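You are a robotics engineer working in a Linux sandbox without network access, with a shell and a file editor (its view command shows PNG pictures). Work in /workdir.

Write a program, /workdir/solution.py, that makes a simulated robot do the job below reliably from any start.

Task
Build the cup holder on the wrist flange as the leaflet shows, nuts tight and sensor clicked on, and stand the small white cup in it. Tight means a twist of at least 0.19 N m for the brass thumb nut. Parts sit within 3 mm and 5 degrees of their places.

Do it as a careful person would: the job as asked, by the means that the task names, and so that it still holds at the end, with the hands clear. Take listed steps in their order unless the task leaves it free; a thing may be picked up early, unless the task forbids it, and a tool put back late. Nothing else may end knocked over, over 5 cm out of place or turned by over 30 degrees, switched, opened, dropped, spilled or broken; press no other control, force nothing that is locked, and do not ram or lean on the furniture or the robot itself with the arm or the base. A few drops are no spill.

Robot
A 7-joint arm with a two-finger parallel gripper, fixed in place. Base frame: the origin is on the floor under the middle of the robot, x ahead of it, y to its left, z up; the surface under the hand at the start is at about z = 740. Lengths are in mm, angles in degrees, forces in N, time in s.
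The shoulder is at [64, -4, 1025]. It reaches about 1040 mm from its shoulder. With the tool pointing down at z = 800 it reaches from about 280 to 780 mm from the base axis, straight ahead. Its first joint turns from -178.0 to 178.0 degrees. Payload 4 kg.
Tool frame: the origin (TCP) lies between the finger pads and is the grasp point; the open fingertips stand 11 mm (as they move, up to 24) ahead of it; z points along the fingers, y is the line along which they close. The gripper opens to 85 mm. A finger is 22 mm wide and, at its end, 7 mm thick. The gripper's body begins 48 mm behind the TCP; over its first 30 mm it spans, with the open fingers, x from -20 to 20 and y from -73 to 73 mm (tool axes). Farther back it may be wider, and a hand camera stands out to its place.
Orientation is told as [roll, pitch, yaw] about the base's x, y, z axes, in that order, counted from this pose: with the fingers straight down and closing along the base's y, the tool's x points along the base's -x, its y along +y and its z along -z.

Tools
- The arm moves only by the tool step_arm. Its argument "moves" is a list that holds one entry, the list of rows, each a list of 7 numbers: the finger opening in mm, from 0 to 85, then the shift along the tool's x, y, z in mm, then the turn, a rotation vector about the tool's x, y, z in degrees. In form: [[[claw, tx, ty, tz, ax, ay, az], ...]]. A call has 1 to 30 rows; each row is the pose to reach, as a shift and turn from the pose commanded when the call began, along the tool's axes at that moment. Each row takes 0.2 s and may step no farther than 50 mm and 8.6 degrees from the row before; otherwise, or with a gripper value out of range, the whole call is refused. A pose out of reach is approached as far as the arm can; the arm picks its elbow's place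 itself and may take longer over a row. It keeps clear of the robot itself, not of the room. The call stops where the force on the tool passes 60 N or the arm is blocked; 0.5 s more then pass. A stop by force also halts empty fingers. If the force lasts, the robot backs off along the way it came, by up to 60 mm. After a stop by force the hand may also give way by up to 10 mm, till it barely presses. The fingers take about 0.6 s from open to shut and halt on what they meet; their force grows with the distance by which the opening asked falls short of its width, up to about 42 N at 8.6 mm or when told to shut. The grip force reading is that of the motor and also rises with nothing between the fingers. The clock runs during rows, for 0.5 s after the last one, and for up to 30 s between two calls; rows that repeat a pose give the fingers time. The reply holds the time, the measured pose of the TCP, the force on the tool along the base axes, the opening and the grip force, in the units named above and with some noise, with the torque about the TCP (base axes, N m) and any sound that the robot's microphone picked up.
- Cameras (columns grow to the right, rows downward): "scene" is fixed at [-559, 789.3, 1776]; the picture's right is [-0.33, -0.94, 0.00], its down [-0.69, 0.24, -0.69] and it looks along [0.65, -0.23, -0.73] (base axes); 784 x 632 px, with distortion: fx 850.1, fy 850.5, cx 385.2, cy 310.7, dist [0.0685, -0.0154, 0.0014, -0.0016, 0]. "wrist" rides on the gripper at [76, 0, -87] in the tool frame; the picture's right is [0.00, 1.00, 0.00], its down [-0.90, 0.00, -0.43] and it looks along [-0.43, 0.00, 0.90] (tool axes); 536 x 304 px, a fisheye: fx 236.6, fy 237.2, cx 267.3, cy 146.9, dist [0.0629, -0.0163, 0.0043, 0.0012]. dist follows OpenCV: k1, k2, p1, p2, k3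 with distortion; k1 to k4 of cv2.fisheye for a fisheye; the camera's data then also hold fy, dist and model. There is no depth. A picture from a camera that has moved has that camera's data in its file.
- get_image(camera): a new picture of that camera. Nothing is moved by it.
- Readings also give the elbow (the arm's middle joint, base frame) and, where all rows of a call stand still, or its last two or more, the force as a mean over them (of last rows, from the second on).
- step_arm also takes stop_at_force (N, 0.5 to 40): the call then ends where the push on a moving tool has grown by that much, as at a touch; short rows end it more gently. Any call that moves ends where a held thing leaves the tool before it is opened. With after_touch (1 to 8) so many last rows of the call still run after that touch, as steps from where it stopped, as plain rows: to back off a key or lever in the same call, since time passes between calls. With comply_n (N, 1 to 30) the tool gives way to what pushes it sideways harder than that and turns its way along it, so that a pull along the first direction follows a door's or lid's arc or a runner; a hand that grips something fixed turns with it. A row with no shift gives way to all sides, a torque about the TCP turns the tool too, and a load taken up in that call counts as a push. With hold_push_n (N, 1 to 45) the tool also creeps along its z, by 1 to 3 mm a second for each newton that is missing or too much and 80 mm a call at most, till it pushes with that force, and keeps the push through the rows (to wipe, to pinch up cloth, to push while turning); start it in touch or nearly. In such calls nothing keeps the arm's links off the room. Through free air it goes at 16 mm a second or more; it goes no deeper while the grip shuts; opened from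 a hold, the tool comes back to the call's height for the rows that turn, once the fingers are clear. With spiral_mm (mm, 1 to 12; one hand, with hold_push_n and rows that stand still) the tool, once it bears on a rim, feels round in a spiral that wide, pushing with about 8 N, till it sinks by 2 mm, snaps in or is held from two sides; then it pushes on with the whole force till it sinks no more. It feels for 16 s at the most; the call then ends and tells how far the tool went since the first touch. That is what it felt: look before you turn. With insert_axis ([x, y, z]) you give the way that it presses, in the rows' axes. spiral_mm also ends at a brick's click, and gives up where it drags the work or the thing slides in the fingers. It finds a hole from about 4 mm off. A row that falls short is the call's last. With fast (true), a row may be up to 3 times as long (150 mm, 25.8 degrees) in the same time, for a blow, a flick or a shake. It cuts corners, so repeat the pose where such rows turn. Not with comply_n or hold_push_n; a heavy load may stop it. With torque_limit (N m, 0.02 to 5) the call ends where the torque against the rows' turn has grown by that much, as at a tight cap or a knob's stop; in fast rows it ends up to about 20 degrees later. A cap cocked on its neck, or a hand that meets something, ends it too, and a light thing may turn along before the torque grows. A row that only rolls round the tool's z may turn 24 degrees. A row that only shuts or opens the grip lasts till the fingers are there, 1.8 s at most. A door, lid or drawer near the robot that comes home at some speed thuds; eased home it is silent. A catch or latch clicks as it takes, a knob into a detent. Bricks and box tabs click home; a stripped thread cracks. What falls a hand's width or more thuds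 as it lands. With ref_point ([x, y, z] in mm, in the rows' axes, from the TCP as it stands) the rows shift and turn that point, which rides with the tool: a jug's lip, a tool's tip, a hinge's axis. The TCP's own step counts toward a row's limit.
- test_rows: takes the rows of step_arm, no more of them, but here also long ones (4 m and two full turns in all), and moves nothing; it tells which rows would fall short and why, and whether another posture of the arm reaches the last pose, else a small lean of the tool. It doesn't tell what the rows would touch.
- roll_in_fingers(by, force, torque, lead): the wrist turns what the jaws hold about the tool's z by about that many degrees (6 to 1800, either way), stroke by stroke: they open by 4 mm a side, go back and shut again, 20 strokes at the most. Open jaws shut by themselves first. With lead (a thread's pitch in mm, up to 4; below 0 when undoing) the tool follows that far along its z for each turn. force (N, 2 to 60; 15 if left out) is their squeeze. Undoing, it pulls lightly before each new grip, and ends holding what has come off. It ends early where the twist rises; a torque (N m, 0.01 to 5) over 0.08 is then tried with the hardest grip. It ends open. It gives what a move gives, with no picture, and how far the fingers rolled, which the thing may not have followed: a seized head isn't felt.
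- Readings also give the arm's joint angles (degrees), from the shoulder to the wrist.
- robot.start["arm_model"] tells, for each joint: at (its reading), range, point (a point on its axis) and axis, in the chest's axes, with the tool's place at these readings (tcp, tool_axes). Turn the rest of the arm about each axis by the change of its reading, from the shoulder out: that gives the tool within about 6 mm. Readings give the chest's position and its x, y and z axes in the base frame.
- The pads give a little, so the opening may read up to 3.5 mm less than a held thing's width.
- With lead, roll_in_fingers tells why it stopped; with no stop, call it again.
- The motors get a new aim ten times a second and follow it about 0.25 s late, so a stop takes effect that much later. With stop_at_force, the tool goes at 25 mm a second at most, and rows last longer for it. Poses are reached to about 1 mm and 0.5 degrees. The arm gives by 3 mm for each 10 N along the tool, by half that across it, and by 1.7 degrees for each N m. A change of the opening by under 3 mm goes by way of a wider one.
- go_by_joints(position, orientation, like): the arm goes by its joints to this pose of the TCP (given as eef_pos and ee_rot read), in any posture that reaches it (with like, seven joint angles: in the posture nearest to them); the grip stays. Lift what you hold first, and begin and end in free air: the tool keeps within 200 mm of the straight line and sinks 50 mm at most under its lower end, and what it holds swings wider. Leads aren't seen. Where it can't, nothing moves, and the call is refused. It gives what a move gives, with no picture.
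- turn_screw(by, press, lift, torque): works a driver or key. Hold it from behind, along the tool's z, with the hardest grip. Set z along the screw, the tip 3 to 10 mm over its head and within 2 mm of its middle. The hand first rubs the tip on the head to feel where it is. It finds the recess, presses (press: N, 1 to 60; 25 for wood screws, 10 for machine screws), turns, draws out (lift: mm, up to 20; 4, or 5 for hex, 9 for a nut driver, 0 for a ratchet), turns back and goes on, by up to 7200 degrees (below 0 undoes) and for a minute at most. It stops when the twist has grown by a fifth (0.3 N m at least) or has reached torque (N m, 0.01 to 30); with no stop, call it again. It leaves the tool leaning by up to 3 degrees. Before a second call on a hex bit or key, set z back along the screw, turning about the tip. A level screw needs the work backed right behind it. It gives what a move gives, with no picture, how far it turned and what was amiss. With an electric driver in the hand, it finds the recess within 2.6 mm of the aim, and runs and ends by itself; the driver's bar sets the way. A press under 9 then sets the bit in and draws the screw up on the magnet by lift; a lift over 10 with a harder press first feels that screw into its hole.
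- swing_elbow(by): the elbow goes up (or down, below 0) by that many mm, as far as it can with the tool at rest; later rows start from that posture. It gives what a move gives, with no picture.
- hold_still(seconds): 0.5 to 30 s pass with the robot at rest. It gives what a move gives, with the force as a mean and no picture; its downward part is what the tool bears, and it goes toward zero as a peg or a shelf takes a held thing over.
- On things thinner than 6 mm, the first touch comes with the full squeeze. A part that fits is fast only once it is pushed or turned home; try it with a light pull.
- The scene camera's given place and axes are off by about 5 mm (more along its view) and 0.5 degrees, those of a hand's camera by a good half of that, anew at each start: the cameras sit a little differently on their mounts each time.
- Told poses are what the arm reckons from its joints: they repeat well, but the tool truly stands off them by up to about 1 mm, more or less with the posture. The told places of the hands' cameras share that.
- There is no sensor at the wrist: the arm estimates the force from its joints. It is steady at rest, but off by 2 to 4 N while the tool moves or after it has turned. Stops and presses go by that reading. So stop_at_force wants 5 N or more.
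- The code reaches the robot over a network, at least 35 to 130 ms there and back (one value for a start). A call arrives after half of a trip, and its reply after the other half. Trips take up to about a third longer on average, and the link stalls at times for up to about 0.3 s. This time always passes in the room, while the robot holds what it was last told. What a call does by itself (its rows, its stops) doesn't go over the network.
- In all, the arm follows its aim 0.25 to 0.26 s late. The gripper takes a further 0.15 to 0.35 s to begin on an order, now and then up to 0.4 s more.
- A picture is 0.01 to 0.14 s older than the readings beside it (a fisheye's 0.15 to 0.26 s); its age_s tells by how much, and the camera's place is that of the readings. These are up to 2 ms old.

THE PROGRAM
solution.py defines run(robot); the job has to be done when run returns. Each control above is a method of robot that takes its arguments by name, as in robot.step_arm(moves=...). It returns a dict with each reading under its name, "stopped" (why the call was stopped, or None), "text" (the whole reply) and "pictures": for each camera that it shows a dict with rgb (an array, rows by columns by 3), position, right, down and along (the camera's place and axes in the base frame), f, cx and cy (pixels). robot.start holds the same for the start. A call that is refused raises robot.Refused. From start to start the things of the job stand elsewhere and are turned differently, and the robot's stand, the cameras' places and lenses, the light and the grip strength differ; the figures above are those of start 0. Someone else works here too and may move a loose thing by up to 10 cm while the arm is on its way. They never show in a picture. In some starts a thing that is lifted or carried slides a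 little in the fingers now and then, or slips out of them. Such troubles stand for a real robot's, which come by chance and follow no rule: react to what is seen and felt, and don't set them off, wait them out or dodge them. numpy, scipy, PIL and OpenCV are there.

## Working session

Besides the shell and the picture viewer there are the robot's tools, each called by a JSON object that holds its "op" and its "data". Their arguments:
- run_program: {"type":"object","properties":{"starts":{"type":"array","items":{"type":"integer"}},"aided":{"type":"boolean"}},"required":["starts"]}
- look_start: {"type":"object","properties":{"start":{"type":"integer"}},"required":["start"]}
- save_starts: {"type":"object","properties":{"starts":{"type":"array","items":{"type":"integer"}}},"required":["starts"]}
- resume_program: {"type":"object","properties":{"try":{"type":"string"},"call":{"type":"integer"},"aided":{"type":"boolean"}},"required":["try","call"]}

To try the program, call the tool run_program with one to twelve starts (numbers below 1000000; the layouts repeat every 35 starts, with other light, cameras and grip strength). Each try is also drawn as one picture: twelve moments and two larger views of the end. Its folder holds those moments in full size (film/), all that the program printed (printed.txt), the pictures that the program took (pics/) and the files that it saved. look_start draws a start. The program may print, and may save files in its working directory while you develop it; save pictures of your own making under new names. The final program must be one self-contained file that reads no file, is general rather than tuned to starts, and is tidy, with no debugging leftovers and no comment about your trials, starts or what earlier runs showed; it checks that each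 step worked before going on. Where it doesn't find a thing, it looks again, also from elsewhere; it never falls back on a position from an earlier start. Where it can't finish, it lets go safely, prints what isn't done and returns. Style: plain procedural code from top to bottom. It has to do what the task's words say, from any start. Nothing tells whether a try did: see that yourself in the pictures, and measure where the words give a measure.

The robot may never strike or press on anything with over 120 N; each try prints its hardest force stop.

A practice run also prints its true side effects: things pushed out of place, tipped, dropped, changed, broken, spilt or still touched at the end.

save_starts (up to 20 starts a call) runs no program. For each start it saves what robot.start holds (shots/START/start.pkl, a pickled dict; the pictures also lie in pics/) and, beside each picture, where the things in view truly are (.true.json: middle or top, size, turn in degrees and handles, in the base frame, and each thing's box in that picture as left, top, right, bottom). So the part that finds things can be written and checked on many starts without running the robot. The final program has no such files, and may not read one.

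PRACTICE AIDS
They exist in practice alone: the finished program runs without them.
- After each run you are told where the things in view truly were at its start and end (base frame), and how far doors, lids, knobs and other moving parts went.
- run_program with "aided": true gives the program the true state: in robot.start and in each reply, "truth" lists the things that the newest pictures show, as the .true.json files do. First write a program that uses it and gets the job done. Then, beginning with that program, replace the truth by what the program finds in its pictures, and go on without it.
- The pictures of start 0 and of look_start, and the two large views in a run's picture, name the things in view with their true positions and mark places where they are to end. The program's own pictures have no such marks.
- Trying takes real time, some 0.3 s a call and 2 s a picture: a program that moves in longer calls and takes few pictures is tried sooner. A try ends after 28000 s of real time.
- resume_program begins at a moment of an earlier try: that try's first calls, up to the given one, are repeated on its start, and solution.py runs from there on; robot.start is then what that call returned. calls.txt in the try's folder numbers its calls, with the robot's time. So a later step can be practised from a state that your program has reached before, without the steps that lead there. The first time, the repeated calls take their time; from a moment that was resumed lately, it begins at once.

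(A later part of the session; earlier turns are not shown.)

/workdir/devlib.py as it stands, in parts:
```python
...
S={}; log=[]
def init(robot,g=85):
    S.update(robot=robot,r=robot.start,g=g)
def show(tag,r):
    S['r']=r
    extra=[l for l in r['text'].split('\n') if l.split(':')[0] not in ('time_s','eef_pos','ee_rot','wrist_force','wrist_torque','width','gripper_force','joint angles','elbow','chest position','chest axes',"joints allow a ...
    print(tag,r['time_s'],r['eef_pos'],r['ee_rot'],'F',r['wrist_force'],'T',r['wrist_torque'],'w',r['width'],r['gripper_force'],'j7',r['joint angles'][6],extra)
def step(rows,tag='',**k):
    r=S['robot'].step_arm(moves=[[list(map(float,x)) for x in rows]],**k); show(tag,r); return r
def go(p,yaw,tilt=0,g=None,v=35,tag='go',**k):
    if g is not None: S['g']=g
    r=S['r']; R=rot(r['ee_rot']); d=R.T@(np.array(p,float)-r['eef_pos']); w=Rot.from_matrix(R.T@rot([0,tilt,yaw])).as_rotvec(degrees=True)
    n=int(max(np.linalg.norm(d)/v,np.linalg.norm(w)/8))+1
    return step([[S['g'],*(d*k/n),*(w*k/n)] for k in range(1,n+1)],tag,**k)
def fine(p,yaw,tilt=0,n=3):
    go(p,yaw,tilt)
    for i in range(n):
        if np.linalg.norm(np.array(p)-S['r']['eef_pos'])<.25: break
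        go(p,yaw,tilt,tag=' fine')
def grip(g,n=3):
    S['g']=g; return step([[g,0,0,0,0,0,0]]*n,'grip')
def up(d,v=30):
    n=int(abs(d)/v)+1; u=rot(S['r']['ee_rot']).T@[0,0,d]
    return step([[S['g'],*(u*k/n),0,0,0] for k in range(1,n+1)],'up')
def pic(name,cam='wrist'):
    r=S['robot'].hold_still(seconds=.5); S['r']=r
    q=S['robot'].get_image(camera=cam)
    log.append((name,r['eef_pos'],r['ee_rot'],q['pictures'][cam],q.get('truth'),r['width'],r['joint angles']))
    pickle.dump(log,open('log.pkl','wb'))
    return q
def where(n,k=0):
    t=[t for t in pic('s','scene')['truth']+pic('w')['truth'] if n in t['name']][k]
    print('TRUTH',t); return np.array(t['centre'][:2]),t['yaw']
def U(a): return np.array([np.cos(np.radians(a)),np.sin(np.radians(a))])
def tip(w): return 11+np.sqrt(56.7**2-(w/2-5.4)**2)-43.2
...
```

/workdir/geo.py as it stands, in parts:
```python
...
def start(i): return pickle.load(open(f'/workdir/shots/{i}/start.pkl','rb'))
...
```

{"op": "resume_program", "data": {"try": "runs/007_start0", "call": 156, "aided": true}}

```text
start 0: the program ran to its end; ended at 603 s after 67 calls; force stops 0; side effects: holder sensor is still touched; picture: runs/008_start0/film.png
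truly, at the start (base frame, mm): brass centring pin middle [255.0, 834.0, 760.0], turned -40.0 degrees; black spacer plate middle [277.0, 401.0, 746.0], turned 169.0 degrees; beige ring arm middle [90.0, 648.0, 750.0], turned 76.0 degrees; blue ring liner middle [479.0, 391.0, 752.0], turned -124.0 degrees; small white vanilla cup middle [400.0, 280.0, 781.0], turned -135.0 degrees; brass thumb nut middle [318.0, 605.0, 747.0], turned -83.0 degrees; brass thumb nut middle [521.0, 320.0, 747.0], turned -49.0 degrees; orange cup sensor middle [476.0, 235.0, 751.0], turned -175.0 degrees; steel pin block middle [191.0, 502.0, 748.0], turned -45.0 degrees
truly, at the end (base frame, mm): brass centring pin middle [417.0, 502.0, 828.0], turned -30.0 degrees; black spacer plate middle [417.0, 502.0, 826.0], turned 136.0 degrees; beige ring arm middle [452.0, 466.0, 842.0], turned -45.0 degrees; blue ring liner middle [479.0, 391.0, 752.0], turned -124.0 degrees; small white vanilla cup middle [400.0, 280.0, 781.0], turned -135.0 degrees; brass thumb nut middle [438.0, 523.0, 851.0], turned -110.0 degrees; brass thumb nut middle [396.0, 481.0, 852.0], turned -80.0 degrees; orange cup sensor middle [448.0, 472.0, 866.0], turned -175.0 degrees; leaflet middle [531.0, 721.0, 873.0], turned -62.0 degrees; steel pin block middle [191.0, 502.0, 748.0], turned -45.0 degrees
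or', 'centre': [448.0, 472.0, 863.0], 'size': [16.0, 16.0, 23.0], 'yaw': -175.0, 'tilt': 1, 'foot_top_z': [851.0, 875.0]}]
push 584.5 [449.2, 471.5, 884.1] [-0.1, 0.4, -45.3] F [1.2, 0.2, 3.0] T [-0.21, 0.15, 0.01] w 16.0 42.1 j7 71.0 ['mean force: [1.18, 0.0, 2.7]']
push 585.7 [449.3, 471.5, 884.0] [-0.1, 0.4, -45.3] F [1.1, -0.3, 5.7] T [-0.23, 0.22, 0.04] w 16.0 42.4 j7 70.9 ['mean force: [0.98, -0.31, 5.8]']
push 586.9 [449.3, 471.5, 884.0] [0.1, 0.4, -45.3] F [1.8, 0.2, 6.7] T [-0.13, 0.27, -0.03] w 16.0 41.7 j7 70.9 ['mean force: [1.8, 0.05, 6.68]']
push 588.0 [449.4, 471.5, 883.9] [0.1, 0.4, -45.3] F [1.7, -0.4, 8.9] T [-0.15, 0.36, -0.03] w 16.0 41.7 j7 70.9 ['mean force: [1.57, -0.38, 8.95]']
push 589.2 [449.6, 471.7, 883.9] [0.2, 0.4, -45.3] F [1.3, -0.6, 10.4] T [-0.15, 0.32, -0.01] w 16.0 41.7 j7 70.9 ['mean force: [1.26, -0.72, 10.36]']
push 590.4 [449.7, 472.1, 883.6] [0.2, 0.4, -45.3] F [1.2, -1.2, 13.1] T [-0.27, 0.37, -0.03] w 16.0 42.1 j7 70.9 ['mean force: [1.27, -1.25, 13.35]']
[{'name': 'orange cup sensor', 'centre': [449.0, 473.0, 863.0], 'size': [16.0, 16.0, 23.0], 'yaw': -175.0, 'tilt': 1, 'foot_top_z': [851.0, 874.0]}]
pull 592.8 [449.7, 472.4, 883.7] [0.4, 0.4, -45.4] F [2.5, -0.3, 10.8] T [-0.2, 0.31, 0.01] w 16.0 41.6 j7 70.8 ['mean force: [2.55, -0.35, 10.8]']
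pull 594.0 [449.7, 472.2, 883.7] [0.3, 0.5, -45.3] F [1.8, 0.8, 8.2] T [-0.21, 0.21, 0.01] w 16.0 42.1 j7 70.9 ['mean force: [1.83, 0.76, 8.08]']
pull 595.2 [449.6, 472.3, 883.7] [0.1, 0.3, -45.4] F [2.3, -0.7, 7.1] T [-0.15, 0.23, 0.01] w 16.0 42.1 j7 70.8 ['mean force: [2.38, -0.68, 6.93]']
pull 596.4 [449.5, 472.2, 883.8] [0.0, 0.4, -45.3] F [1.7, 0.3, 4.6] T [-0.09, 0.2, -0.05] w 16.0 41.7 j7 71.0 ['mean force: [1.75, 0.36, 4.62]']
pull 597.6 [449.5, 471.9, 883.8] [0.0, 0.4, -45.3] F [1.8, 0.2, 3.2] T [-0.05, 0.22, -0.05] w 16.0 41.9 j7 71.0 ['mean force: [1.93, 0.5, 3.32]']
pull 598.8 [449.1, 470.8, 883.9] [-0.2, 0.4, -45.3] F [2.1, -0.7, -0.6] T [-0.06, 0.36, -0.02] w 16.0 41.6 j7 71.0 ['mean force: [2.03, -0.52, -0.09]']
pull 600.0 [449.3, 470.7, 884.9] [-0.2, 0.4, -45.3] F [2.0, -0.5, -2.3] T [-0.1, 0.33, -0.11] w 16.0 42.1 j7 71.0 ['mean force: [1.99, -0.51, -2.16]']
pull 601.2 [449.0, 470.8, 886.9] [-0.2, 0.4, -45.3] F [0.9, -1.0, -2.6] T [-0.01, 0.16, -0.12] w 16.0 41.8 j7 71.0 ['mean force: [1.13, -0.93, -2.51]']
[{'name': 'orange cup sensor', 'centre': [448.0, 472.0, 866.0], 'size': [16.0, 16.0, 23.0], 'yaw': -175.0, 'tilt': 1, 'foot_top_z': [854.0, 877.0]}]
```

```bash
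cd /workdir; cut -c1-330 runs/008_start0/printed.txt | grep -v "^go\|^ fine\|^up"
```

```text
roll 393.4 [438.6, 523.6, 869.1] [0.8, 0.9, 174.6] F [-2.3, -1.0, 1.5] T [0.11, -0.3, 0.13] w 36.0 0.2 j7 -58.8 ['mean force: [-2.39, -0.84, 1.48]', 'fingers rolled: 726.0', 'strokes: 6', 'stopped: the twist at the wrist rose to the torque asked for']
[{'name': 'brass thumb nut', 'centre': [438.0, 523.0, 851.0], 'size': [25.0, 25.0, 15.0], 'yaw': -110.0, 'tilt': 0, 'foot_top_z': [844.0, 859.0]}, {'name': 'brass thumb nut', 'centre': [521.0, 320.0, 747.0], 'size': [25.0, 25.0, 15.0], 'yaw': -49.0, 'tilt': 0, 'foot_top_z': [740.0, 755.0]}]
[55.9, 53.0, 3.8, 45.9, -1.8, 81.3, -58.8]
grip 405.0 [521.2, 320.3, 766.7] [0.1, 0.0, -89.9] F [-0.7, 1.0, 0.9] T [-0.16, -0.13, 0.04] w 24.4 41.1 j7 42.7 ['mean force: [-0.57, 1.2, 0.71]']
touch 416.7 [396.1, 480.9, 876.9] [0.0, -0.1, -45.0] F [-1.5, 0.9, 1.9] T [0.09, -0.05, 0.24] w 24.4 42.1 j7 64.6 ["stopped in row 13: the force on the tool changed by as much as was asked; the commanded pose now lies on the row's line, as far along as the tool got"]
roll 482.2 [396.2, 480.7, 875.0] [0.7, -0.2, 54.8] F [0.5, -0.7, 1.0] T [0.12, -0.06, 0.07] w 37.2 0.0 j7 -163.1 ['mean force: [0.38, -0.81, 0.94]', 'fingers rolled: 980.0', 'strokes: 6']
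[{'name': 'brass thumb nut', 'centre': [438.0, 523.0, 851.0], 'size': [25.0, 25.0, 15.0], 'yaw': -110.0, 'tilt': 0, 'foot_top_z': [844.0, 859.0]}, {'name': 'brass thumb nut', 'centre': [396.0, 481.0, 855.0], 'size': [25.0, 25.0, 15.0], 'yaw': 99.0, 'tilt': 0, 'foot_top_z': [847.0, 862.0]}]
roll 555.7 [396.1, 481.4, 872.6] [-0.3, -0.6, 54.8] F [-0.6, -1.5, 1.0] T [0.3, -0.18, 0.17] w 37.2 0.0 j7 -163.6 ['mean force: [-0.45, -1.47, 0.86]', 'fingers rolled: 900.0', 'strokes: 6']
[{'name': 'brass thumb nut', 'centre': [438.0, 523.0, 851.0], 'size': [25.0, 25.0, 15.0], 'yaw': -110.0, 'tilt': 0, 'foot_top_z': [844.0, 859.0]}, {'name': 'brass thumb nut', 'centre': [396.0, 481.0, 852.0], 'size': [25.0, 25.0, 15.0], 'yaw': -80.0, 'tilt': 0, 'foot_top_z': [845.0, 860.0]}]
[70.8, 45.1, 32.6, 66.7, -23.2, 73.8, -165.1]
grip 571.4 [476.3, 234.2, 772.6] [0.1, -0.3, -44.9] F [1.2, -1.0, -0.5] T [0.25, 0.18, 0.07] w 16.0 42.0 j7 81.5 ['mean force: [1.23, -1.16, -0.4]']
touch 582.1 [449.1, 471.3, 884.1] [-0.2, 0.4, -45.3] F [1.2, -0.4, 1.7] T [-0.18, 0.1, 0.0] w 16.0 41.8 j7 71.0 ["stopped in row 9: the force on the tool changed by as much as was asked; the commanded pose now lies on the row's line, as far along as the tool got"]
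[{'name': 'orange cup sensor', 'centre': [448.0, 472.0, 863.0], 'size': [16.0, 16.0, 23.0], 'yaw': -175.0, 'tilt': 1, 'foot_top_z': [851.0, 875.0]}]
push 584.5 [449.2, 471.5, 884.1] [-0.1, 0.4, -45.3] F [1.2, 0.2, 3.0] T [-0.21, 0.15, 0.01] w 16.0 42.1 j7 71.0 ['mean force: [1.18, 0.0, 2.7]']
push 585.7 [449.3, 471.5, 884.0] [-0.1, 0.4, -45.3] F [1.1, -0.3, 5.7] T [-0.23, 0.22, 0.04] w 16.0 42.4 j7 70.9 ['mean force: [0.98, -0.31, 5.8]']
push 586.9 [449.3, 471.5, 884.0] [0.1, 0.4, -45.3] F [1.8, 0.2, 6.7] T [-0.13, 0.27, -0.03] w 16.0 41.7 j7 70.9 ['mean force: [1.8, 0.05, 6.68]']
push 588.0 [449.4, 471.5, 883.9] [0.1, 0.4, -45.3] F [1.7, -0.4, 8.9] T [-0.15, 0.36, -0.03] w 16.0 41.7 j7 70.9 ['mean force: [1.57, -0.38, 8.95]']
push 589.2 [449.6, 471.7, 883.9] [0.2, 0.4, -45.3] F [1.3, -0.6, 10.4] T [-0.15, 0.32, -0.01] w 16.0 41.7 j7 70.9 ['mean force: [1.26, -0.72, 10.36]']
push 590.4 [449.7, 472.1, 883.6] [0.2, 0.4, -45.3] F [1.2, -1.2, 13.1] T [-0.27, 0.37, -0.03] w 16.0 42.1 j7 70.9 ['mean force: [1.27, -1.25, 13.35]']
[{'name': 'orange cup sensor', 'centre': [449.0, 473.0, 863.0], 'size': [16.0, 16.0, 23.0], 'yaw': -175.0, 'tilt': 1, 'foot_top_z': [851.0, 874.0]}]
pull 592.8 [449.7, 472.4, 883.7] [0.4, 0.4, -45.4] F [2.5, -0.3, 10.8] T [-0.2, 0.31, 0.01] w 16.0 41.6 j7 70.8 ['mean force: [2.55, -0.35, 10.8]']
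pull 594.0 [449.7, 472.2, 883.7] [0.3, 0.5, -45.3] F [1.8, 0.8, 8.2] T [-0.21, 0.21, 0.01] w 16.0 42.1 j7 70.9 ['mean force: [1.83, 0.76, 8.08]']
pull 595.2 [449.6, 472.3, 883.7] [0.1, 0.3, -45.4] F [2.3, -0.7, 7.1] T [-0.15, 0.23, 0.01] w 16.0 42.1 j7 70.8 ['mean force: [2.38, -0.68, 6.93]']
pull 596.4 [449.5, 472.2, 883.8] [0.0, 0.4, -45.3] F [1.7, 0.3, 4.6] T [-0.09, 0.2, -0.05] w 16.0 41.7 j7 71.0 ['mean force: [1.75, 0.36, 4.62]']
pull 597.6 [449.5, 471.9, 883.8] [0.0, 0.4, -45.3] F [1.8, 0.2, 3.2] T [-0.05, 0.22, -0.05] w 16.0 41.9 j7 71.0 ['mean force: [1.93, 0.5, 3.32]']
pull 598.8 [449.1, 470.8, 883.9] [-0.2, 0.4, -45.3] F [2.1, -0.7, -0.6] T [-0.06, 0.36, -0.02] w 16.0 41.6 j7 71.0 ['mean force: [2.03, -0.52, -0.09]']
pull 600.0 [449.3, 470.7, 884.9] [-0.2, 0.4, -45.3] F [2.0, -0.5, -2.3] T [-0.1, 0.33, -0.11] w 16.0 42.1 j7 71.0 ['mean force: [1.99, -0.51, -2.16]']
pull 601.2 [449.0, 470.8, 886.9] [-0.2, 0.4, -45.3] F [0.9, -1.0, -2.6] T [-0.01, 0.16, -0.12] w 16.0 41.8 j7 71.0 ['mean force: [1.13, -0.93, -2.51]']
[{'name': 'orange cup sensor', 'centre': [448.0, 472.0, 866.0], 'size': [16.0, 16.0, 23.0], 'yaw': -175.0, 'tilt': 1, 'foot_top_z': [854.0, 877.0]}]
```

```bash
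cd /workdir; tail -3 runs/008_start0/calls.txt; cat > body.py <<'E'
def T(n):
    print([t for t in pic('w')['truth'] if n in t['name']])
def run(robot):
    init(robot,0)
    step([[0,0,0,0,0,0,0]]*3,'spiral',hold_push_n=25,spiral_mm=3); T('sensor')
    for i in range(3):
        step([[0,0,0,-2,0,0,0]]*3,'pull'); 
        if S['r']['wrist_force'][2]<-5: break
    T('sensor')
    grip(36); up(50)
    s=C+30*U(45)
    go([*s,910],-135,0,37); fine([*s,847+tip(24.5)],-135,n=1); grip(0); show('h',robot.hold_still(seconds=1))
    for a in [1]*6+[-1]*6:
        step([[0,0,0,0,0,0,a]]*4,'tw'); show('   h',robot.hold_still(seconds=1))
    T('nut')
    grip(37); up(50)
    p,_=where('liner'); go([*p,920],-45,0,80); p,_=where('liner');fine([*p,756+tip(60)],-45,n=1); pic('pre'); grip(0); up(40); pic('held')
    s=C+92*U(-45)
    go([*p,920],-45); go([*s,920],-45); fine([*s,846+16+tip(60)],-45,n=1); pic('over')
    step([[0,0,0,k,0,0,0] for k in range(1,30)],'touch',stop_at_force=8); T('liner')
    grip(80); up(50)
    p,_=where('vanilla'); go([*p,930],-45,0,80); p,_=where('vanilla');fine([*p,778+tip(56)],-45,n=1); pic('pre'); grip(52); pic('g'); up(40); pic('held')
    go([*p,930],-45); go([*s,930],-45); fine([*s,858+38+tip(56)],-45,n=1); pic('over')
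    step([[52,0,0,k*1.2,0,0,0] for k in range(1,30)],'touch',stop_at_force=6); T('vanilla')
    grip(80); up(70); T(''); pic('end','scene')
E
cat devlib.py body.py > solution.py
```

```text
221 601.2 s step_arm
222 602.3 s hold_still
223 602.4 s get_image
```

{"op": "resume_program", "data": {"try": "runs/008_start0", "call": 222, "aided": true}}

```text
start 0: the program ran to its end; ended at 735 s after 105 calls; force stops 1, the hardest at 62 N; side effects: none; picture: runs/009_start0/film.png
truly, at the start (base frame, mm): brass centring pin middle [255.0, 834.0, 760.0], turned -40.0 degrees; black spacer plate middle [277.0, 401.0, 746.0], turned 169.0 degrees; beige ring arm middle [90.0, 648.0, 750.0], turned 76.0 degrees; blue ring liner middle [479.0, 391.0, 752.0], turned -124.0 degrees; small white vanilla cup middle [400.0, 280.0, 781.0], turned -135.0 degrees; brass thumb nut middle [318.0, 605.0, 747.0], turned -83.0 degrees; brass thumb nut middle [521.0, 320.0, 747.0], turned -49.0 degrees; orange cup sensor middle [476.0, 235.0, 751.0], turned -175.0 degrees; steel pin block middle [191.0, 502.0, 748.0], turned -45.0 degrees
truly, at the end (base frame, mm): brass centring pin middle [417.0, 502.0, 828.0], turned -30.0 degrees; black spacer plate middle [417.0, 502.0, 826.0], turned 136.0 degrees; beige ring arm middle [451.0, 466.0, 842.0], turned -46.0 degrees; blue ring liner middle [479.0, 391.0, 752.0], turned -124.0 degrees; small white vanilla cup middle [481.0, 436.0, 828.0], turned -135.0 degrees; brass thumb nut middle [438.0, 523.0, 851.0], turned -109.0 degrees; brass thumb nut middle [396.0, 481.0, 852.0], turned -80.0 degrees; orange cup sensor middle [447.0, 470.0, 857.0], turned -170.0 degrees; leaflet middle [531.0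, 721.0, 873.0], turned -62.0 degrees; steel pin block middle [191.0, 502.0, 748.0], turned -45.0 degrees
-0.41, -0.05] w 54.8 9.1 j7 76.1 ['stops so far: 2, the hardest at 62 N']
go 719.7 [482.2, 437.0, 915.6] [0.3, -0.2, -45.0] F [-2.6, -2.5, -2.3] T [0.38, -0.35, -0.09] w 54.8 9.1 j7 75.4 ['stops so far: 2, the hardest at 62 N']
 fine 720.5 [482.6, 436.9, 916.0] [0.3, -0.2, -45.0] F [-2.3, -2.0, -1.6] T [0.3, -0.33, -0.1] w 54.8 8.8 j7 75.5 ['stops so far: 2, the hardest at 62 N']
touch 728.1 [483.0, 436.6, 880.8] [0.2, -0.2, -45.0] F [-0.3, -0.3, -0.1] T [-0.06, -0.08, 0.02] w 54.8 8.9 j7 74.6 ['stops so far: 2, the hardest at 62 N']
[{'name': 'small white vanilla cup', 'centre': [483.0, 437.0, 863.0], 'size': [57.0, 57.0, 81.0], 'yaw': -135.0, 'tilt': 0, 'foot_top_z': [822.0, 904.0]}]
grip 730.9 [483.3, 437.0, 881.4] [-0.1, 0.0, -45.1] F [0.8, 0.3, -1.2] T [-0.03, 0.04, -0.06] w 80.4 0.0 j7 74.9 ['mean force: [0.41, 0.34, -0.83]', 'stops so far: 2, the hardest at 62 N']
up 732.1 [482.8, 437.2, 951.3] [0.0, 0.0, -45.1] F [1.2, 0.1, 0.1] T [-0.1, 0.14, -0.17] w 80.4 0.0 j7 76.7 ['stops so far: 2, the hardest at 62 N']
[{'name': 'brass centring pin', 'centre': [417.0, 502.0, 828.0], 'size': [12.0, 12.0, 40.0], 'yaw': -30.0, 'tilt': 0, 'foot_top_z': [808.0, 848.0]}, {'name': 'black spacer plate', 'centre': [417.0, 502.0, 826.0], 'size': [56.0, 84.0, 12.0], 'yaw': 136.0, 'tilt': 0, 'foot_top_z': [820.0, 832.0]}, {'name': 'beige ring arm', 'centre': [451.0, 466.0, 842.0], 'size': [155.0, 84.0, 20.0], 'yaw': -46.0, 'tilt': 0, 'foot_top_z': [832.0, 852.0]}, {'name': 'blue ring liner', 'centre': [479.0, 391.0, 752.0], 'size': [60.0, 60.0, 24.0], 'yaw': -124.0, 'tilt': 0, 'foot_top_z': [740.0, 764.0]}, {'name': 'small white vanilla cup', 'centre': [481.0, 436.0, 828.0], 'size':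 [57.0, 57.0, 81.0], 'yaw': -135.0, 'tilt': 0, 'foot_top_z': [787.0, 869.0]}, {'name': 'brass thumb nut', 'centre': [438.0, 523.0, 851.0], 'size': [25.0, 25.0, 15.0], 'yaw': -109.0, 'tilt': 0, 'foot_top_z': [844.0, 859.0]}, {'name': 'brass thumb nut', 'centre': [396.0, 481.0, 852.0], 'size': [25.0, 25.0, 15.0], 'yaw': -80.0, 'tilt': 0, 'foot_top_z': [845.0, 860.0]}, {'name': 'orange cup sensor', 'centre': [447.0, 470.0, 857.0], 'size': [16.0, 16.0, 23.0], 'yaw': -170.0, 'tilt': 0, 'foot_top_z': [845.0, 868.0]}, {'name': 'leaflet', 'centre': [531.0, 721.0, 873.0], 'size': [420.0, 193.0, 265.0], 'yaw': -62.0, 'tilt': 0, 'foot_top_z': [740.0, 1005.0]}, {'name': 'steel pin block', 'centre': [191.0, 502.0, 748.0], 'size': [50.0, 50.0, 16.0], 'yaw': -45.0, 'tilt': 0, 'foot_top_z': [740.0, 756.0]}]
```

```bash
cd /workdir; cut -c1-400 runs/009_start0/printed.txt | grep -v "^go\|^ fine\|^up\|^tw"
```

```text
spiral 607.4 [449.4, 469.4, 876.5] [-0.3, 0.2, -45.4] F [1.4, -1.7, 1.8] T [-0.01, 0.17, -0.09] w 16.0 42.5 j7 70.8 ['mean force: [1.1, -1.22, 8.28]', 'the tool went since the first touch: [0.5, -1.6, -7.2]', 'heard: snap', 'stopped in row 3: it sank and bears again, or is held from two sides; the commanded pose is now the measured one']
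[{'name': 'orange cup sensor', 'centre': [448.0, 470.0, 856.0], 'size': [16.0, 16.0, 23.0], 'yaw': -175.0, 'tilt': 0, 'foot_top_z': [844.0, 867.0]}]
pull 609.8 [449.4, 469.4, 876.5] [-0.3, 0.2, -45.4] F [2.1, -0.2, -4.1] T [-0.04, 0.15, -0.09] w 16.0 41.9 j7 70.7 ['mean force: [2.2, -0.21, -3.1]']
pull 611.0 [449.6, 469.8, 880.4] [-0.2, 0.2, -45.4] F [1.0, 0.8, 0.6] T [-0.32, 0.15, -0.14] w 16.0 41.6 j7 70.9 ['mean force: [1.28, 0.44, -0.94]', 'heard: pop']
pull 612.2 [449.6, 469.7, 882.2] [-0.2, 0.2, -45.4] F [1.1, 0.3, 0.5] T [-0.24, 0.22, -0.12] w 16.0 41.5 j7 70.9 ['mean force: [1.03, 0.47, 0.69]']
[{'name': 'orange cup sensor', 'centre': [449.0, 471.0, 861.0], 'size': [16.0, 16.0, 23.0], 'yaw': -175.0, 'tilt': 0, 'foot_top_z': [850.0, 873.0]}]
grip 615.0 [449.5, 469.7, 882.1] [-0.2, 0.2, -45.4] F [1.0, 0.2, 0.4] T [-0.19, 0.2, -0.11] w 36.4 0.0 j7 70.9 ['mean force: [1.08, 0.23, 0.55]']
grip 622.4 [438.4, 523.0, 870.9] [0.0, 0.4, -134.9] F [-0.1, 1.0, 0.9] T [-0.17, 0.0, -0.21] w 24.8 41.6 j7 -12.9 ['mean force: [-0.32, 1.35, 0.67]']
h 624.0 [438.4, 523.1, 870.9] [0.0, 0.3, -134.9] F [-0.5, 0.1, 0.8] T [-0.12, -0.08, -0.13] w 24.8 41.7 j7 -12.9 ['mean force: [-0.13, 0.74, 0.8]']
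   h 627.0 [438.4, 523.1, 870.9] [0.0, 0.3, -135.7] F [0.7, 0.4, 0.3] T [0.01, -0.01, -0.07] w 24.8 41.8 j7 -13.6 ['mean force: [0.49, 0.66, 0.74]']
   h 629.9 [438.4, 523.1, 870.9] [0.0, 0.3, -136.5] F [0.8, 0.1, 0.6] T [-0.08, 0.0, -0.08] w 24.8 41.3 j7 -14.4 ['mean force: [0.54, 0.15, 0.88]']
   h 632.9 [438.4, 523.1, 870.9] [0.0, 0.3, -137.7] F [1.1, 0.4, 0.7] T [-0.14, 0.06, 0.01] w 24.8 41.7 j7 -15.4 ['mean force: [0.97, 0.85, 0.46]']
   h 635.9 [438.4, 523.0, 870.9] [0.0, 0.3, -138.6] F [0.7, -0.4, 0.3] T [-0.16, 0.01, -0.01] w 24.8 42.8 j7 -16.2 ['mean force: [0.81, -0.36, 0.71]']
   h 638.9 [438.4, 523.1, 870.9] [-0.1, 0.3, -139.8] F [-0.1, 0.3, 1.1] T [-0.11, 0.02, -0.04] w 24.8 42.0 j7 -17.3 ['mean force: [0.1, 0.05, 1.12]']
   h 641.9 [438.4, 523.1, 870.9] [-0.2, 0.3, -140.7] F [0.6, -0.3, 1.3] T [0.05, 0.18, -0.06] w 24.8 41.2 j7 -18.0 ['mean force: [0.43, -0.44, 1.44]']
   h 644.9 [438.4, 523.1, 870.8] [-0.3, 0.3, -140.2] F [1.1, -0.2, 2.7] T [-0.09, 0.16, -0.17] w 24.8 41.2 j7 -17.6 ['mean force: [1.29, -0.15, 1.83]']
   h 647.9 [438.3, 523.0, 870.8] [0.1, 0.3, -138.8] F [1.2, 0.1, 1.2] T [-0.16, 0.04, -0.26] w 24.8 42.1 j7 -16.4 ['mean force: [0.82, -0.24, 1.4]']
   h 650.9 [438.3, 523.0, 870.7] [0.1, 0.3, -138.0] F [0.6, 0.0, 0.6] T [-0.15, -0.05, -0.15] w 24.8 42.5 j7 -15.7 ['mean force: [0.72, -0.4, 1.04]']
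   h 653.8 [438.4, 523.0, 870.7] [0.0, 0.3, -137.1] F [1.0, 0.3, 0.3] T [-0.22, 0.08, -0.11] w 24.8 41.8 j7 -14.8 ['mean force: [0.66, -0.13, 0.76]']
   h 656.8 [438.3, 523.0, 870.7] [0.1, 0.3, -136.1] F [0.9, -0.3, 0.0] T [-0.01, -0.05, -0.09] w 24.8 41.6 j7 -14.0 ['mean force: [0.5, 0.32, 0.13]']
   h 659.8 [438.3, 523.0, 870.6] [0.1, 0.3, -135.1] F [0.6, -0.1, -0.5] T [-0.07, -0.03, -0.08] w 24.8 42.4 j7 -13.0 ['mean force: [0.58, 0.09, -0.13]']
[{'name': 'brass thumb nut', 'centre': [438.0, 523.0, 851.0], 'size': [25.0, 25.0, 15.0], 'yaw': -110.0, 'tilt': 0, 'foot_top_z': [844.0, 859.0]}, {'name': 'brass thumb nut', 'centre': [396.0, 481.0, 852.0], 'size': [25.0, 25.0, 15.0], 'yaw': -80.0, 'tilt': 0, 'foot_top_z': [845.0, 860.0]}]
grip 662.4 [438.3, 523.1, 870.7] [0.1, 0.3, -135.0] F [1.2, -0.3, -0.5] T [-0.07, 0.21, -0.18] w 37.6 0.0 j7 -13.0 ['mean force: [1.1, -0.19, -0.84]']
TRUTH {'name': 'blue ring liner', 'centre': [479.0, 391.0, 752.0], 'size': [60.0, 60.0, 24.0], 'yaw': -124.0, 'tilt': 0, 'foot_top_z': [740.0, 764.0]}
TRUTH {'name': 'blue ring liner', 'centre': [479.0, 391.0, 752.0], 'size': [60.0, 60.0, 24.0], 'yaw': -124.0, 'tilt': 0, 'foot_top_z': [740.0, 764.0]}
grip 681.9 [513.6, 407.8, 817.9] [6.4, 0.5, -45.5] F [5.7, -13.8, 4.6] T [0.2, 0.1, 0.15] w 45.2 14.2 j7 74.8 ['mean force: [4.99, -10.61, 6.3]', 'stops so far: 2, the hardest at 62 N']
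touch 696.4 [482.2, 436.8, 852.0] [0.2, 0.1, -45.0] F [-0.9, -2.6, -0.2] T [0.4, -0.22, -0.03] w 30.4 26.4 j7 74.4 ['stops so far: 2, the hardest at 62 N']
[{'name': 'blue ring liner', 'centre': [479.0, 391.0, 752.0], 'size': [60.0, 60.0, 24.0], 'yaw': -124.0, 'tilt': 0, 'foot_top_z': [740.0, 764.0]}]
grip 699.4 [482.1, 437.5, 852.4] [0.0, 0.2, -45.0] F [0.3, -2.8, -1.4] T [0.41, -0.01, -0.2] w 80.0 0.1 j7 74.5 ['mean force: [0.45, -1.76, -1.36]', 'stops so far: 2, the hardest at 62 N']
TRUTH {'name': 'small white vanilla cup', 'centre': [400.0, 280.0, 781.0], 'size': [57.0, 57.0, 81.0], 'yaw': -135.0, 'tilt': 0, 'foot_top_z': [740.0, 821.0]}
TRUTH {'name': 'small white vanilla cup', 'centre': [400.0, 280.0, 781.0], 'size': [57.0, 57.0, 81.0], 'yaw': -135.0, 'tilt': 0, 'foot_top_z': [740.0, 821.0]}
grip 712.2 [400.2, 280.0, 798.9] [0.2, -0.1, -45.0] F [-2.3, -1.8, 1.3] T [0.21, -0.22, -0.28] w 54.8 9.5 j7 71.0 ['mean force: [-2.33, -1.64, 0.06]', 'stops so far: 2, the hardest at 62 N']
touch 728.1 [483.0, 436.6, 880.8] [0.2, -0.2, -45.0] F [-0.3, -0.3, -0.1] T [-0.06, -0.08, 0.02] w 54.8 8.9 j7 74.6 ['stops so far: 2, the hardest at 62 N']
[{'name': 'small white vanilla cup', 'centre': [483.0, 437.0, 863.0], 'size': [57.0, 57.0, 81.0], 'yaw': -135.0, 'tilt': 0, 'foot_top_z': [822.0, 904.0]}]
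grip 730.9 [483.3, 437.0, 881.4] [-0.1, 0.0, -45.1] F [0.8, 0.3, -1.2] T [-0.03, 0.04, -0.06] w 80.4 0.0 j7 74.9 ['mean force: [0.41, 0.34, -0.83]', 'stops so far: 2, the hardest at 62 N']
[{'name': 'brass centring pin', 'centre': [417.0, 502.0, 828.0], 'size': [12.0, 12.0, 40.0], 'yaw': -30.0, 'tilt': 0, 'foot_top_z': [808.0, 848.0]}, {'name': 'black spacer plate', 'centre': [417.0, 502.0, 826.0], 'size': [56.0, 84.0, 12.0], 'yaw': 136.0, 'tilt': 0, 'foot_top_z': [820.0, 832.0]}, {'name': 'beige ring arm', 'centre': [451.0, 466.0, 842.0], 'size': [155.0, 84.0, 20.0], 'yaw': -46.0, 
```

```bash
cd /workdir; cat > body.py <<'E'
def nuts(r): return [(t['yaw'],t['foot_top_z'][0]) for t in r['truth'] if 'nut' in t['name'] or 'arm' in t['name']]
def tq(robot,n=4):
    rs=[robot.hold_still(seconds=.5) for i in range(n)]; S['r']=rs[-1]
    print('   TQ',rs[-1]['ee_rot'][2],np.round(np.mean([r['wrist_torque'][2] for r in rs]),3),[r['wrist_torque'][2] for r in rs],rs[-1]['width'],nuts(rs[-1]),round(time.time()-S['t0']))
def run(robot):
    init(robot,0); S['t0']=time.time()
    step([[0,0,0,0,0,0,0]]*3,'spiral',hold_push_n=25,spiral_mm=3)
    grip(36); up(50)
    s=C+30*U(45)
    go([*s,910],-90,0,37); pic('w'); fine([*s,847+tip(24.5)],-90,n=1); tq(robot)
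    for a in (10,10,-10,-10):
        step([[37,0,0,0,0,0,a]]*2,'tw'); tq(robot,3)
    grip(0); tq(robot)
    for a in [4]*5+[10]*6+[20]*5:
        step([[0,0,0,0,0,0,a/2],[0,0,0,0,0,0,a]],'tw'); tq(robot,3)
    grip(37); tq(robot); up(50); pic('w'); tq(robot,1)
E
cat devlib.py body.py > solution.py
```

```text
(no output)
```

{"op": "resume_program", "data": {"try": "runs/008_start0", "call": 222, "aided": true}}

```text
start 0: the program ran to its end; ended at 723 s after 106 calls; force stops 0; side effects: none; picture: runs/010_start0/film.png
truly, at the start (base frame, mm): brass centring pin middle [255.0, 834.0, 760.0], turned -40.0 degrees; black spacer plate middle [277.0, 401.0, 746.0], turned 169.0 degrees; beige ring arm middle [90.0, 648.0, 750.0], turned 76.0 degrees; blue ring liner middle [479.0, 391.0, 752.0], turned -124.0 degrees; small white vanilla cup middle [400.0, 280.0, 781.0], turned -135.0 degrees; brass thumb nut middle [318.0, 605.0, 747.0], turned -83.0 degrees; brass thumb nut middle [521.0, 320.0, 747.0], turned -49.0 degrees; orange cup sensor middle [476.0, 235.0, 751.0], turned -175.0 degrees; steel pin block middle [191.0, 502.0, 748.0], turned -45.0 degrees
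truly, at the end (base frame, mm): brass centring pin middle [417.0, 502.0, 828.0], turned -30.0 degrees; black spacer plate middle [417.0, 502.0, 826.0], turned 136.0 degrees; beige ring arm middle [452.0, 466.0, 842.0], turned -45.0 degrees; blue ring liner middle [479.0, 391.0, 752.0], turned -124.0 degrees; small white vanilla cup middle [400.0, 280.0, 781.0], turned -135.0 degrees; brass thumb nut middle [438.0, 523.0, 851.0], turned -118.0 degrees; brass thumb nut middle [396.0, 481.0, 852.0], turned -80.0 degrees; orange cup sensor middle [448.0, 470.0, 856.0], turned -175.0 degrees; leaflet middle [531.0, 721.0, 873.0], turned -62.0 degrees; steel pin block middle [191.0, 502.0, 748.0], turned -45.0 degrees
0 41.9 j7 -7.9 []
   TQ -130.0 -0.08 [-0.11, -0.06, -0.07] 24.0 [(-45.0, 832.0), (-115.0, 844.0), (-80.0, 845.0)] 123
tw 674.3 [438.4, 523.4, 869.4] [0.0, 0.0, -139.7] F [1.8, 2.2, -3.2] T [-0.24, 0.19, 0.13] w 24.8 41.6 j7 -17.0 []
   TQ -139.9 -0.01 [-0.01, -0.02, 0.0] 24.8 [(-45.0, 832.0), (-116.0, 844.0), (-80.0, 845.0)] 134
tw 678.6 [438.6, 523.5, 869.3] [0.0, -0.1, -150.0] F [-0.6, 1.3, -3.4] T [-0.29, -0.02, -0.09] w 24.8 42.1 j7 -26.3 []
   TQ -150.3 -0.11 [-0.12, -0.13, -0.08] 24.8 [(-45.0, 832.0), (-116.0, 844.0), (-80.0, 845.0)] 142
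tw 682.9 [438.5, 523.4, 869.4] [0.0, -0.3, -159.8] F [0.0, 0.7, -4.2] T [-0.26, -0.18, 0.16] w 24.0 41.7 j7 -35.2 []
   TQ -160.0 0.027 [0.11, -0.01, -0.02] 24.0 [(-45.0, 832.0), (-116.0, 844.0), (-80.0, 845.0)] 151
tw 687.1 [438.7, 523.5, 869.4] [0.1, -0.2, -169.3] F [-0.2, 0.9, -4.8] T [-0.19, 0.03, 0.32] w 24.8 41.9 j7 -43.9 []
   TQ -169.9 0.117 [0.08, 0.13, 0.14] 24.8 [(-45.0, 832.0), (-117.0, 844.0), (-80.0, 845.0)] 160
tw 691.5 [439.4, 523.1, 869.4] [0.1, -0.1, 169.9] F [1.6, 0.3, -5.5] T [-0.3, -0.08, -0.06] w 24.4 41.7 j7 -62.7 []
   TQ 169.7 -0.193 [-0.15, -0.21, -0.22] 24.0 [(-45.0, 832.0), (-117.0, 844.0), (-80.0, 845.0)] 170
tw 695.8 [437.5, 523.8, 869.2] [0.1, -0.3, 150.4] F [-0.5, -0.1, -4.1] T [-0.09, 0.3, 0.09] w 24.8 42.4 j7 -80.5 []
   TQ 150.1 -0.093 [0.01, -0.13, -0.16] 24.8 [(-45.0, 832.0), (-117.0, 844.0), (-80.0, 845.0)] 179
tw 700.2 [439.2, 522.5, 869.5] [0.0, 0.3, 130.5] F [-0.5, -0.8, -4.6] T [-0.32, -0.13, 0.19] w 24.8 41.8 j7 -98.7 []
   TQ 130.2 0.053 [0.03, 0.04, 0.09] 24.8 [(-45.0, 832.0), (-117.0, 844.0), (-80.0, 845.0)] 192
tw 704.5 [438.0, 524.7, 869.5] [0.1, 0.0, 109.9] F [0.4, 3.0, -3.5] T [-0.17, 0.2, -0.05] w 24.4 41.1 j7 -117.5 []
   TQ 109.7 -0.137 [-0.17, -0.12, -0.12] 24.4 [(-45.0, 832.0), (-118.0, 844.0), (-80.0, 845.0)] 201
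tw 708.8 [438.4, 522.4, 869.5] [0.2, 0.1, 90.2] F [-1.8, -1.7, -4.4] T [-0.1, 0.08, 0.07] w 24.8 42.2 j7 -135.3 []
   TQ 89.9 -0.053 [0.06, -0.04, -0.18] 24.8 [(-45.0, 832.0), (-118.0, 844.0), (-80.0, 845.0)] 210
grip 715.3 [438.3, 522.1, 868.1] [0.2, -0.1, 89.9] F [2.6, 1.1, -0.3] T [-0.32, 0.41, 0.05] w 37.6 0.0 j7 -135.5 ['mean force: [1.42, 0.18, -1.35]']
   TQ 89.9 0.008 [0.03, 0.0, -0.01, 0.01] 37.6 [(-45.0, 832.0), (-118.0, 844.0), (-80.0, 845.0)] 218
up 720.7 [439.2, 523.6, 920.9] [0.2, -0.1, 89.9] F [1.7, 0.4, -0.7] T [-0.08, 0.32, -0.2] w 37.6 0.0 j7 -136.5 []
   TQ 89.9 -0.12 [-0.12] 37.6 [(-45.0, 832.0), (-118.0, 844.0), (-80.0, 845.0)] 223
```

```bash
cd /workdir; cut -c1-300 runs/010_start0/printed.txt | grep  "TQ\|heard\|stop"
```

```text
spiral 607.4 [449.4, 469.4, 876.5] [-0.3, 0.2, -45.4] F [1.4, -1.7, 1.8] T [-0.01, 0.17, -0.09] w 16.0 42.5 j7 70.8 ['mean force: [1.1, -1.22, 8.28]', 'the tool went since the first touch: [0.5, -1.6, -7.2]', 'heard: snap', 'stopped in row 3: it sank and bears again, or is held from two sides; the c
   TQ -90.2 -0.143 [-0.14, -0.12, -0.15, -0.16] 36.4 [(-45.0, 832.0), (-110.0, 844.0), (-80.0, 845.0)] 27
   TQ -100.1 -0.2 [-0.2, -0.2, -0.2] 36.4 [(-45.0, 832.0), (-110.0, 844.0), (-80.0, 845.0)] 30
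   TQ -109.9 -0.133 [-0.15, -0.13, -0.12] 36.4 [(-45.0, 832.0), (-110.0, 844.0), (-80.0, 845.0)] 33
   TQ -100.4 -0.163 [-0.18, -0.15, -0.16] 36.4 [(-45.0, 832.0), (-110.0, 844.0), (-80.0, 845.0)] 37
   TQ -90.0 -0.097 [-0.1, -0.09, -0.1] 36.4 [(-45.0, 832.0), (-110.0, 844.0), (-80.0, 845.0)] 41
   TQ -90.1 -0.252 [-0.23, -0.27, -0.28, -0.23] 24.4 [(-45.0, 832.0), (-109.0, 844.0), (-80.0, 845.0)] 53
   TQ -94.0 -0.157 [-0.1, -0.17, -0.2] 24.0 [(-45.0, 832.0), (-109.0, 844.0), (-80.0, 845.0)] 64
   TQ -97.9 -0.063 [-0.05, -0.04, -0.1] 24.4 [(-45.0, 832.0), (-110.0, 844.0), (-80.0, 845.0)] 77
   TQ -101.8 0.05 [0.17, 0.06, -0.08] 24.4 [(-45.0, 832.0), (-112.0, 844.0), (-80.0, 845.0)] 88
   TQ -105.9 0.093 [0.2, -0.01, 0.09] 24.8 [(-45.0, 832.0), (-114.0, 844.0), (-80.0, 845.0)] 96
   TQ -109.7 -0.01 [-0.07, 0.03, 0.01] 24.8 [(-45.0, 832.0), (-115.0, 844.0), (-80.0, 845.0)] 106
   TQ -120.1 -0.013 [0.06, -0.02, -0.08] 24.8 [(-45.0, 832.0), (-115.0, 844.0), (-80.0, 845.0)] 115
   TQ -130.0 -0.08 [-0.11, -0.06, -0.07] 24.0 [(-45.0, 832.0), (-115.0, 844.0), (-80.0, 845.0)] 123
   TQ -139.9 -0.01 [-0.01, -0.02, 0.0] 24.8 [(-45.0, 832.0), (-116.0, 844.0), (-80.0, 845.0)] 134
   TQ -150.3 -0.11 [-0.12, -0.13, -0.08] 24.8 [(-45.0, 832.0), (-116.0, 844.0), (-80.0, 845.0)] 142
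   TQ -160.0 0.027 [0.11, -0.01, -0.02] 24.0 [(-45.0, 832.0), (-116.0, 844.0), (-80.0, 845.0)] 151
   TQ -169.9 0.117 [0.08, 0.13, 0.14] 24.8 [(-45.0, 832.0), (-117.0, 844.0), (-80.0, 845.0)] 160
   TQ 169.7 -0.193 [-0.15, -0.21, -0.22] 24.0 [(-45.0, 832.0), (-117.0, 844.0), (-80.0, 845.0)] 170
   TQ 150.1 -0.093 [0.01, -0.13, -0.16] 24.8 [(-45.0, 832.0), (-117.0, 844.0), (-80.0, 845.0)] 179
   TQ 130.2 0.053 [0.03, 0.04, 0.09] 24.8 [(-45.0, 832.0), (-117.0, 844.0), (-80.0, 845.0)] 192
   TQ 109.7 -0.137 [-0.17, -0.12, -0.12] 24.4 [(-45.0, 832.0), (-118.0, 844.0), (-80.0, 845.0)] 201
   TQ 89.9 -0.053 [0.06, -0.04, -0.18] 24.8 [(-45.0, 832.0), (-118.0, 844.0), (-80.0, 845.0)] 210
   TQ 89.9 0.008 [0.03, 0.0, -0.01, 0.01] 37.6 [(-45.0, 832.0), (-118.0, 844.0), (-80.0, 845.0)] 218
   TQ 89.9 -0.12 [-0.12] 37.6 [(-45.0, 832.0), (-118.0, 844.0), (-80.0, 845.0)] 223
```

```bash
cd /workdir; cat > body.py <<'E'
def run(robot):
    init(robot); print(time.time())
    s=robot.start['pictures']['scene']; c=s['position']+s['along']*(740-s['position'][2])/s['along'][2]
    a0=np.degrees(np.arctan2(c[1],c[0])); p=robot.start['eef_pos']; a=np.degrees(np.arctan2(p[1],p[0])); print(c,a0,a)
    A=a0+np.arange(-60,61,15)
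    if a>a0: A=A[::-1]
    for b in np.linspace(a,A[0],4)[1:-1]: go([*(500*U(b)),1070],b-90,12)
    for b in A:
        go([*(540*U(b)),1060],b-90,12); pic('o')
    print(time.time())
E
cat devlib.py body.py > solution.py
```

```text
(no output)
```

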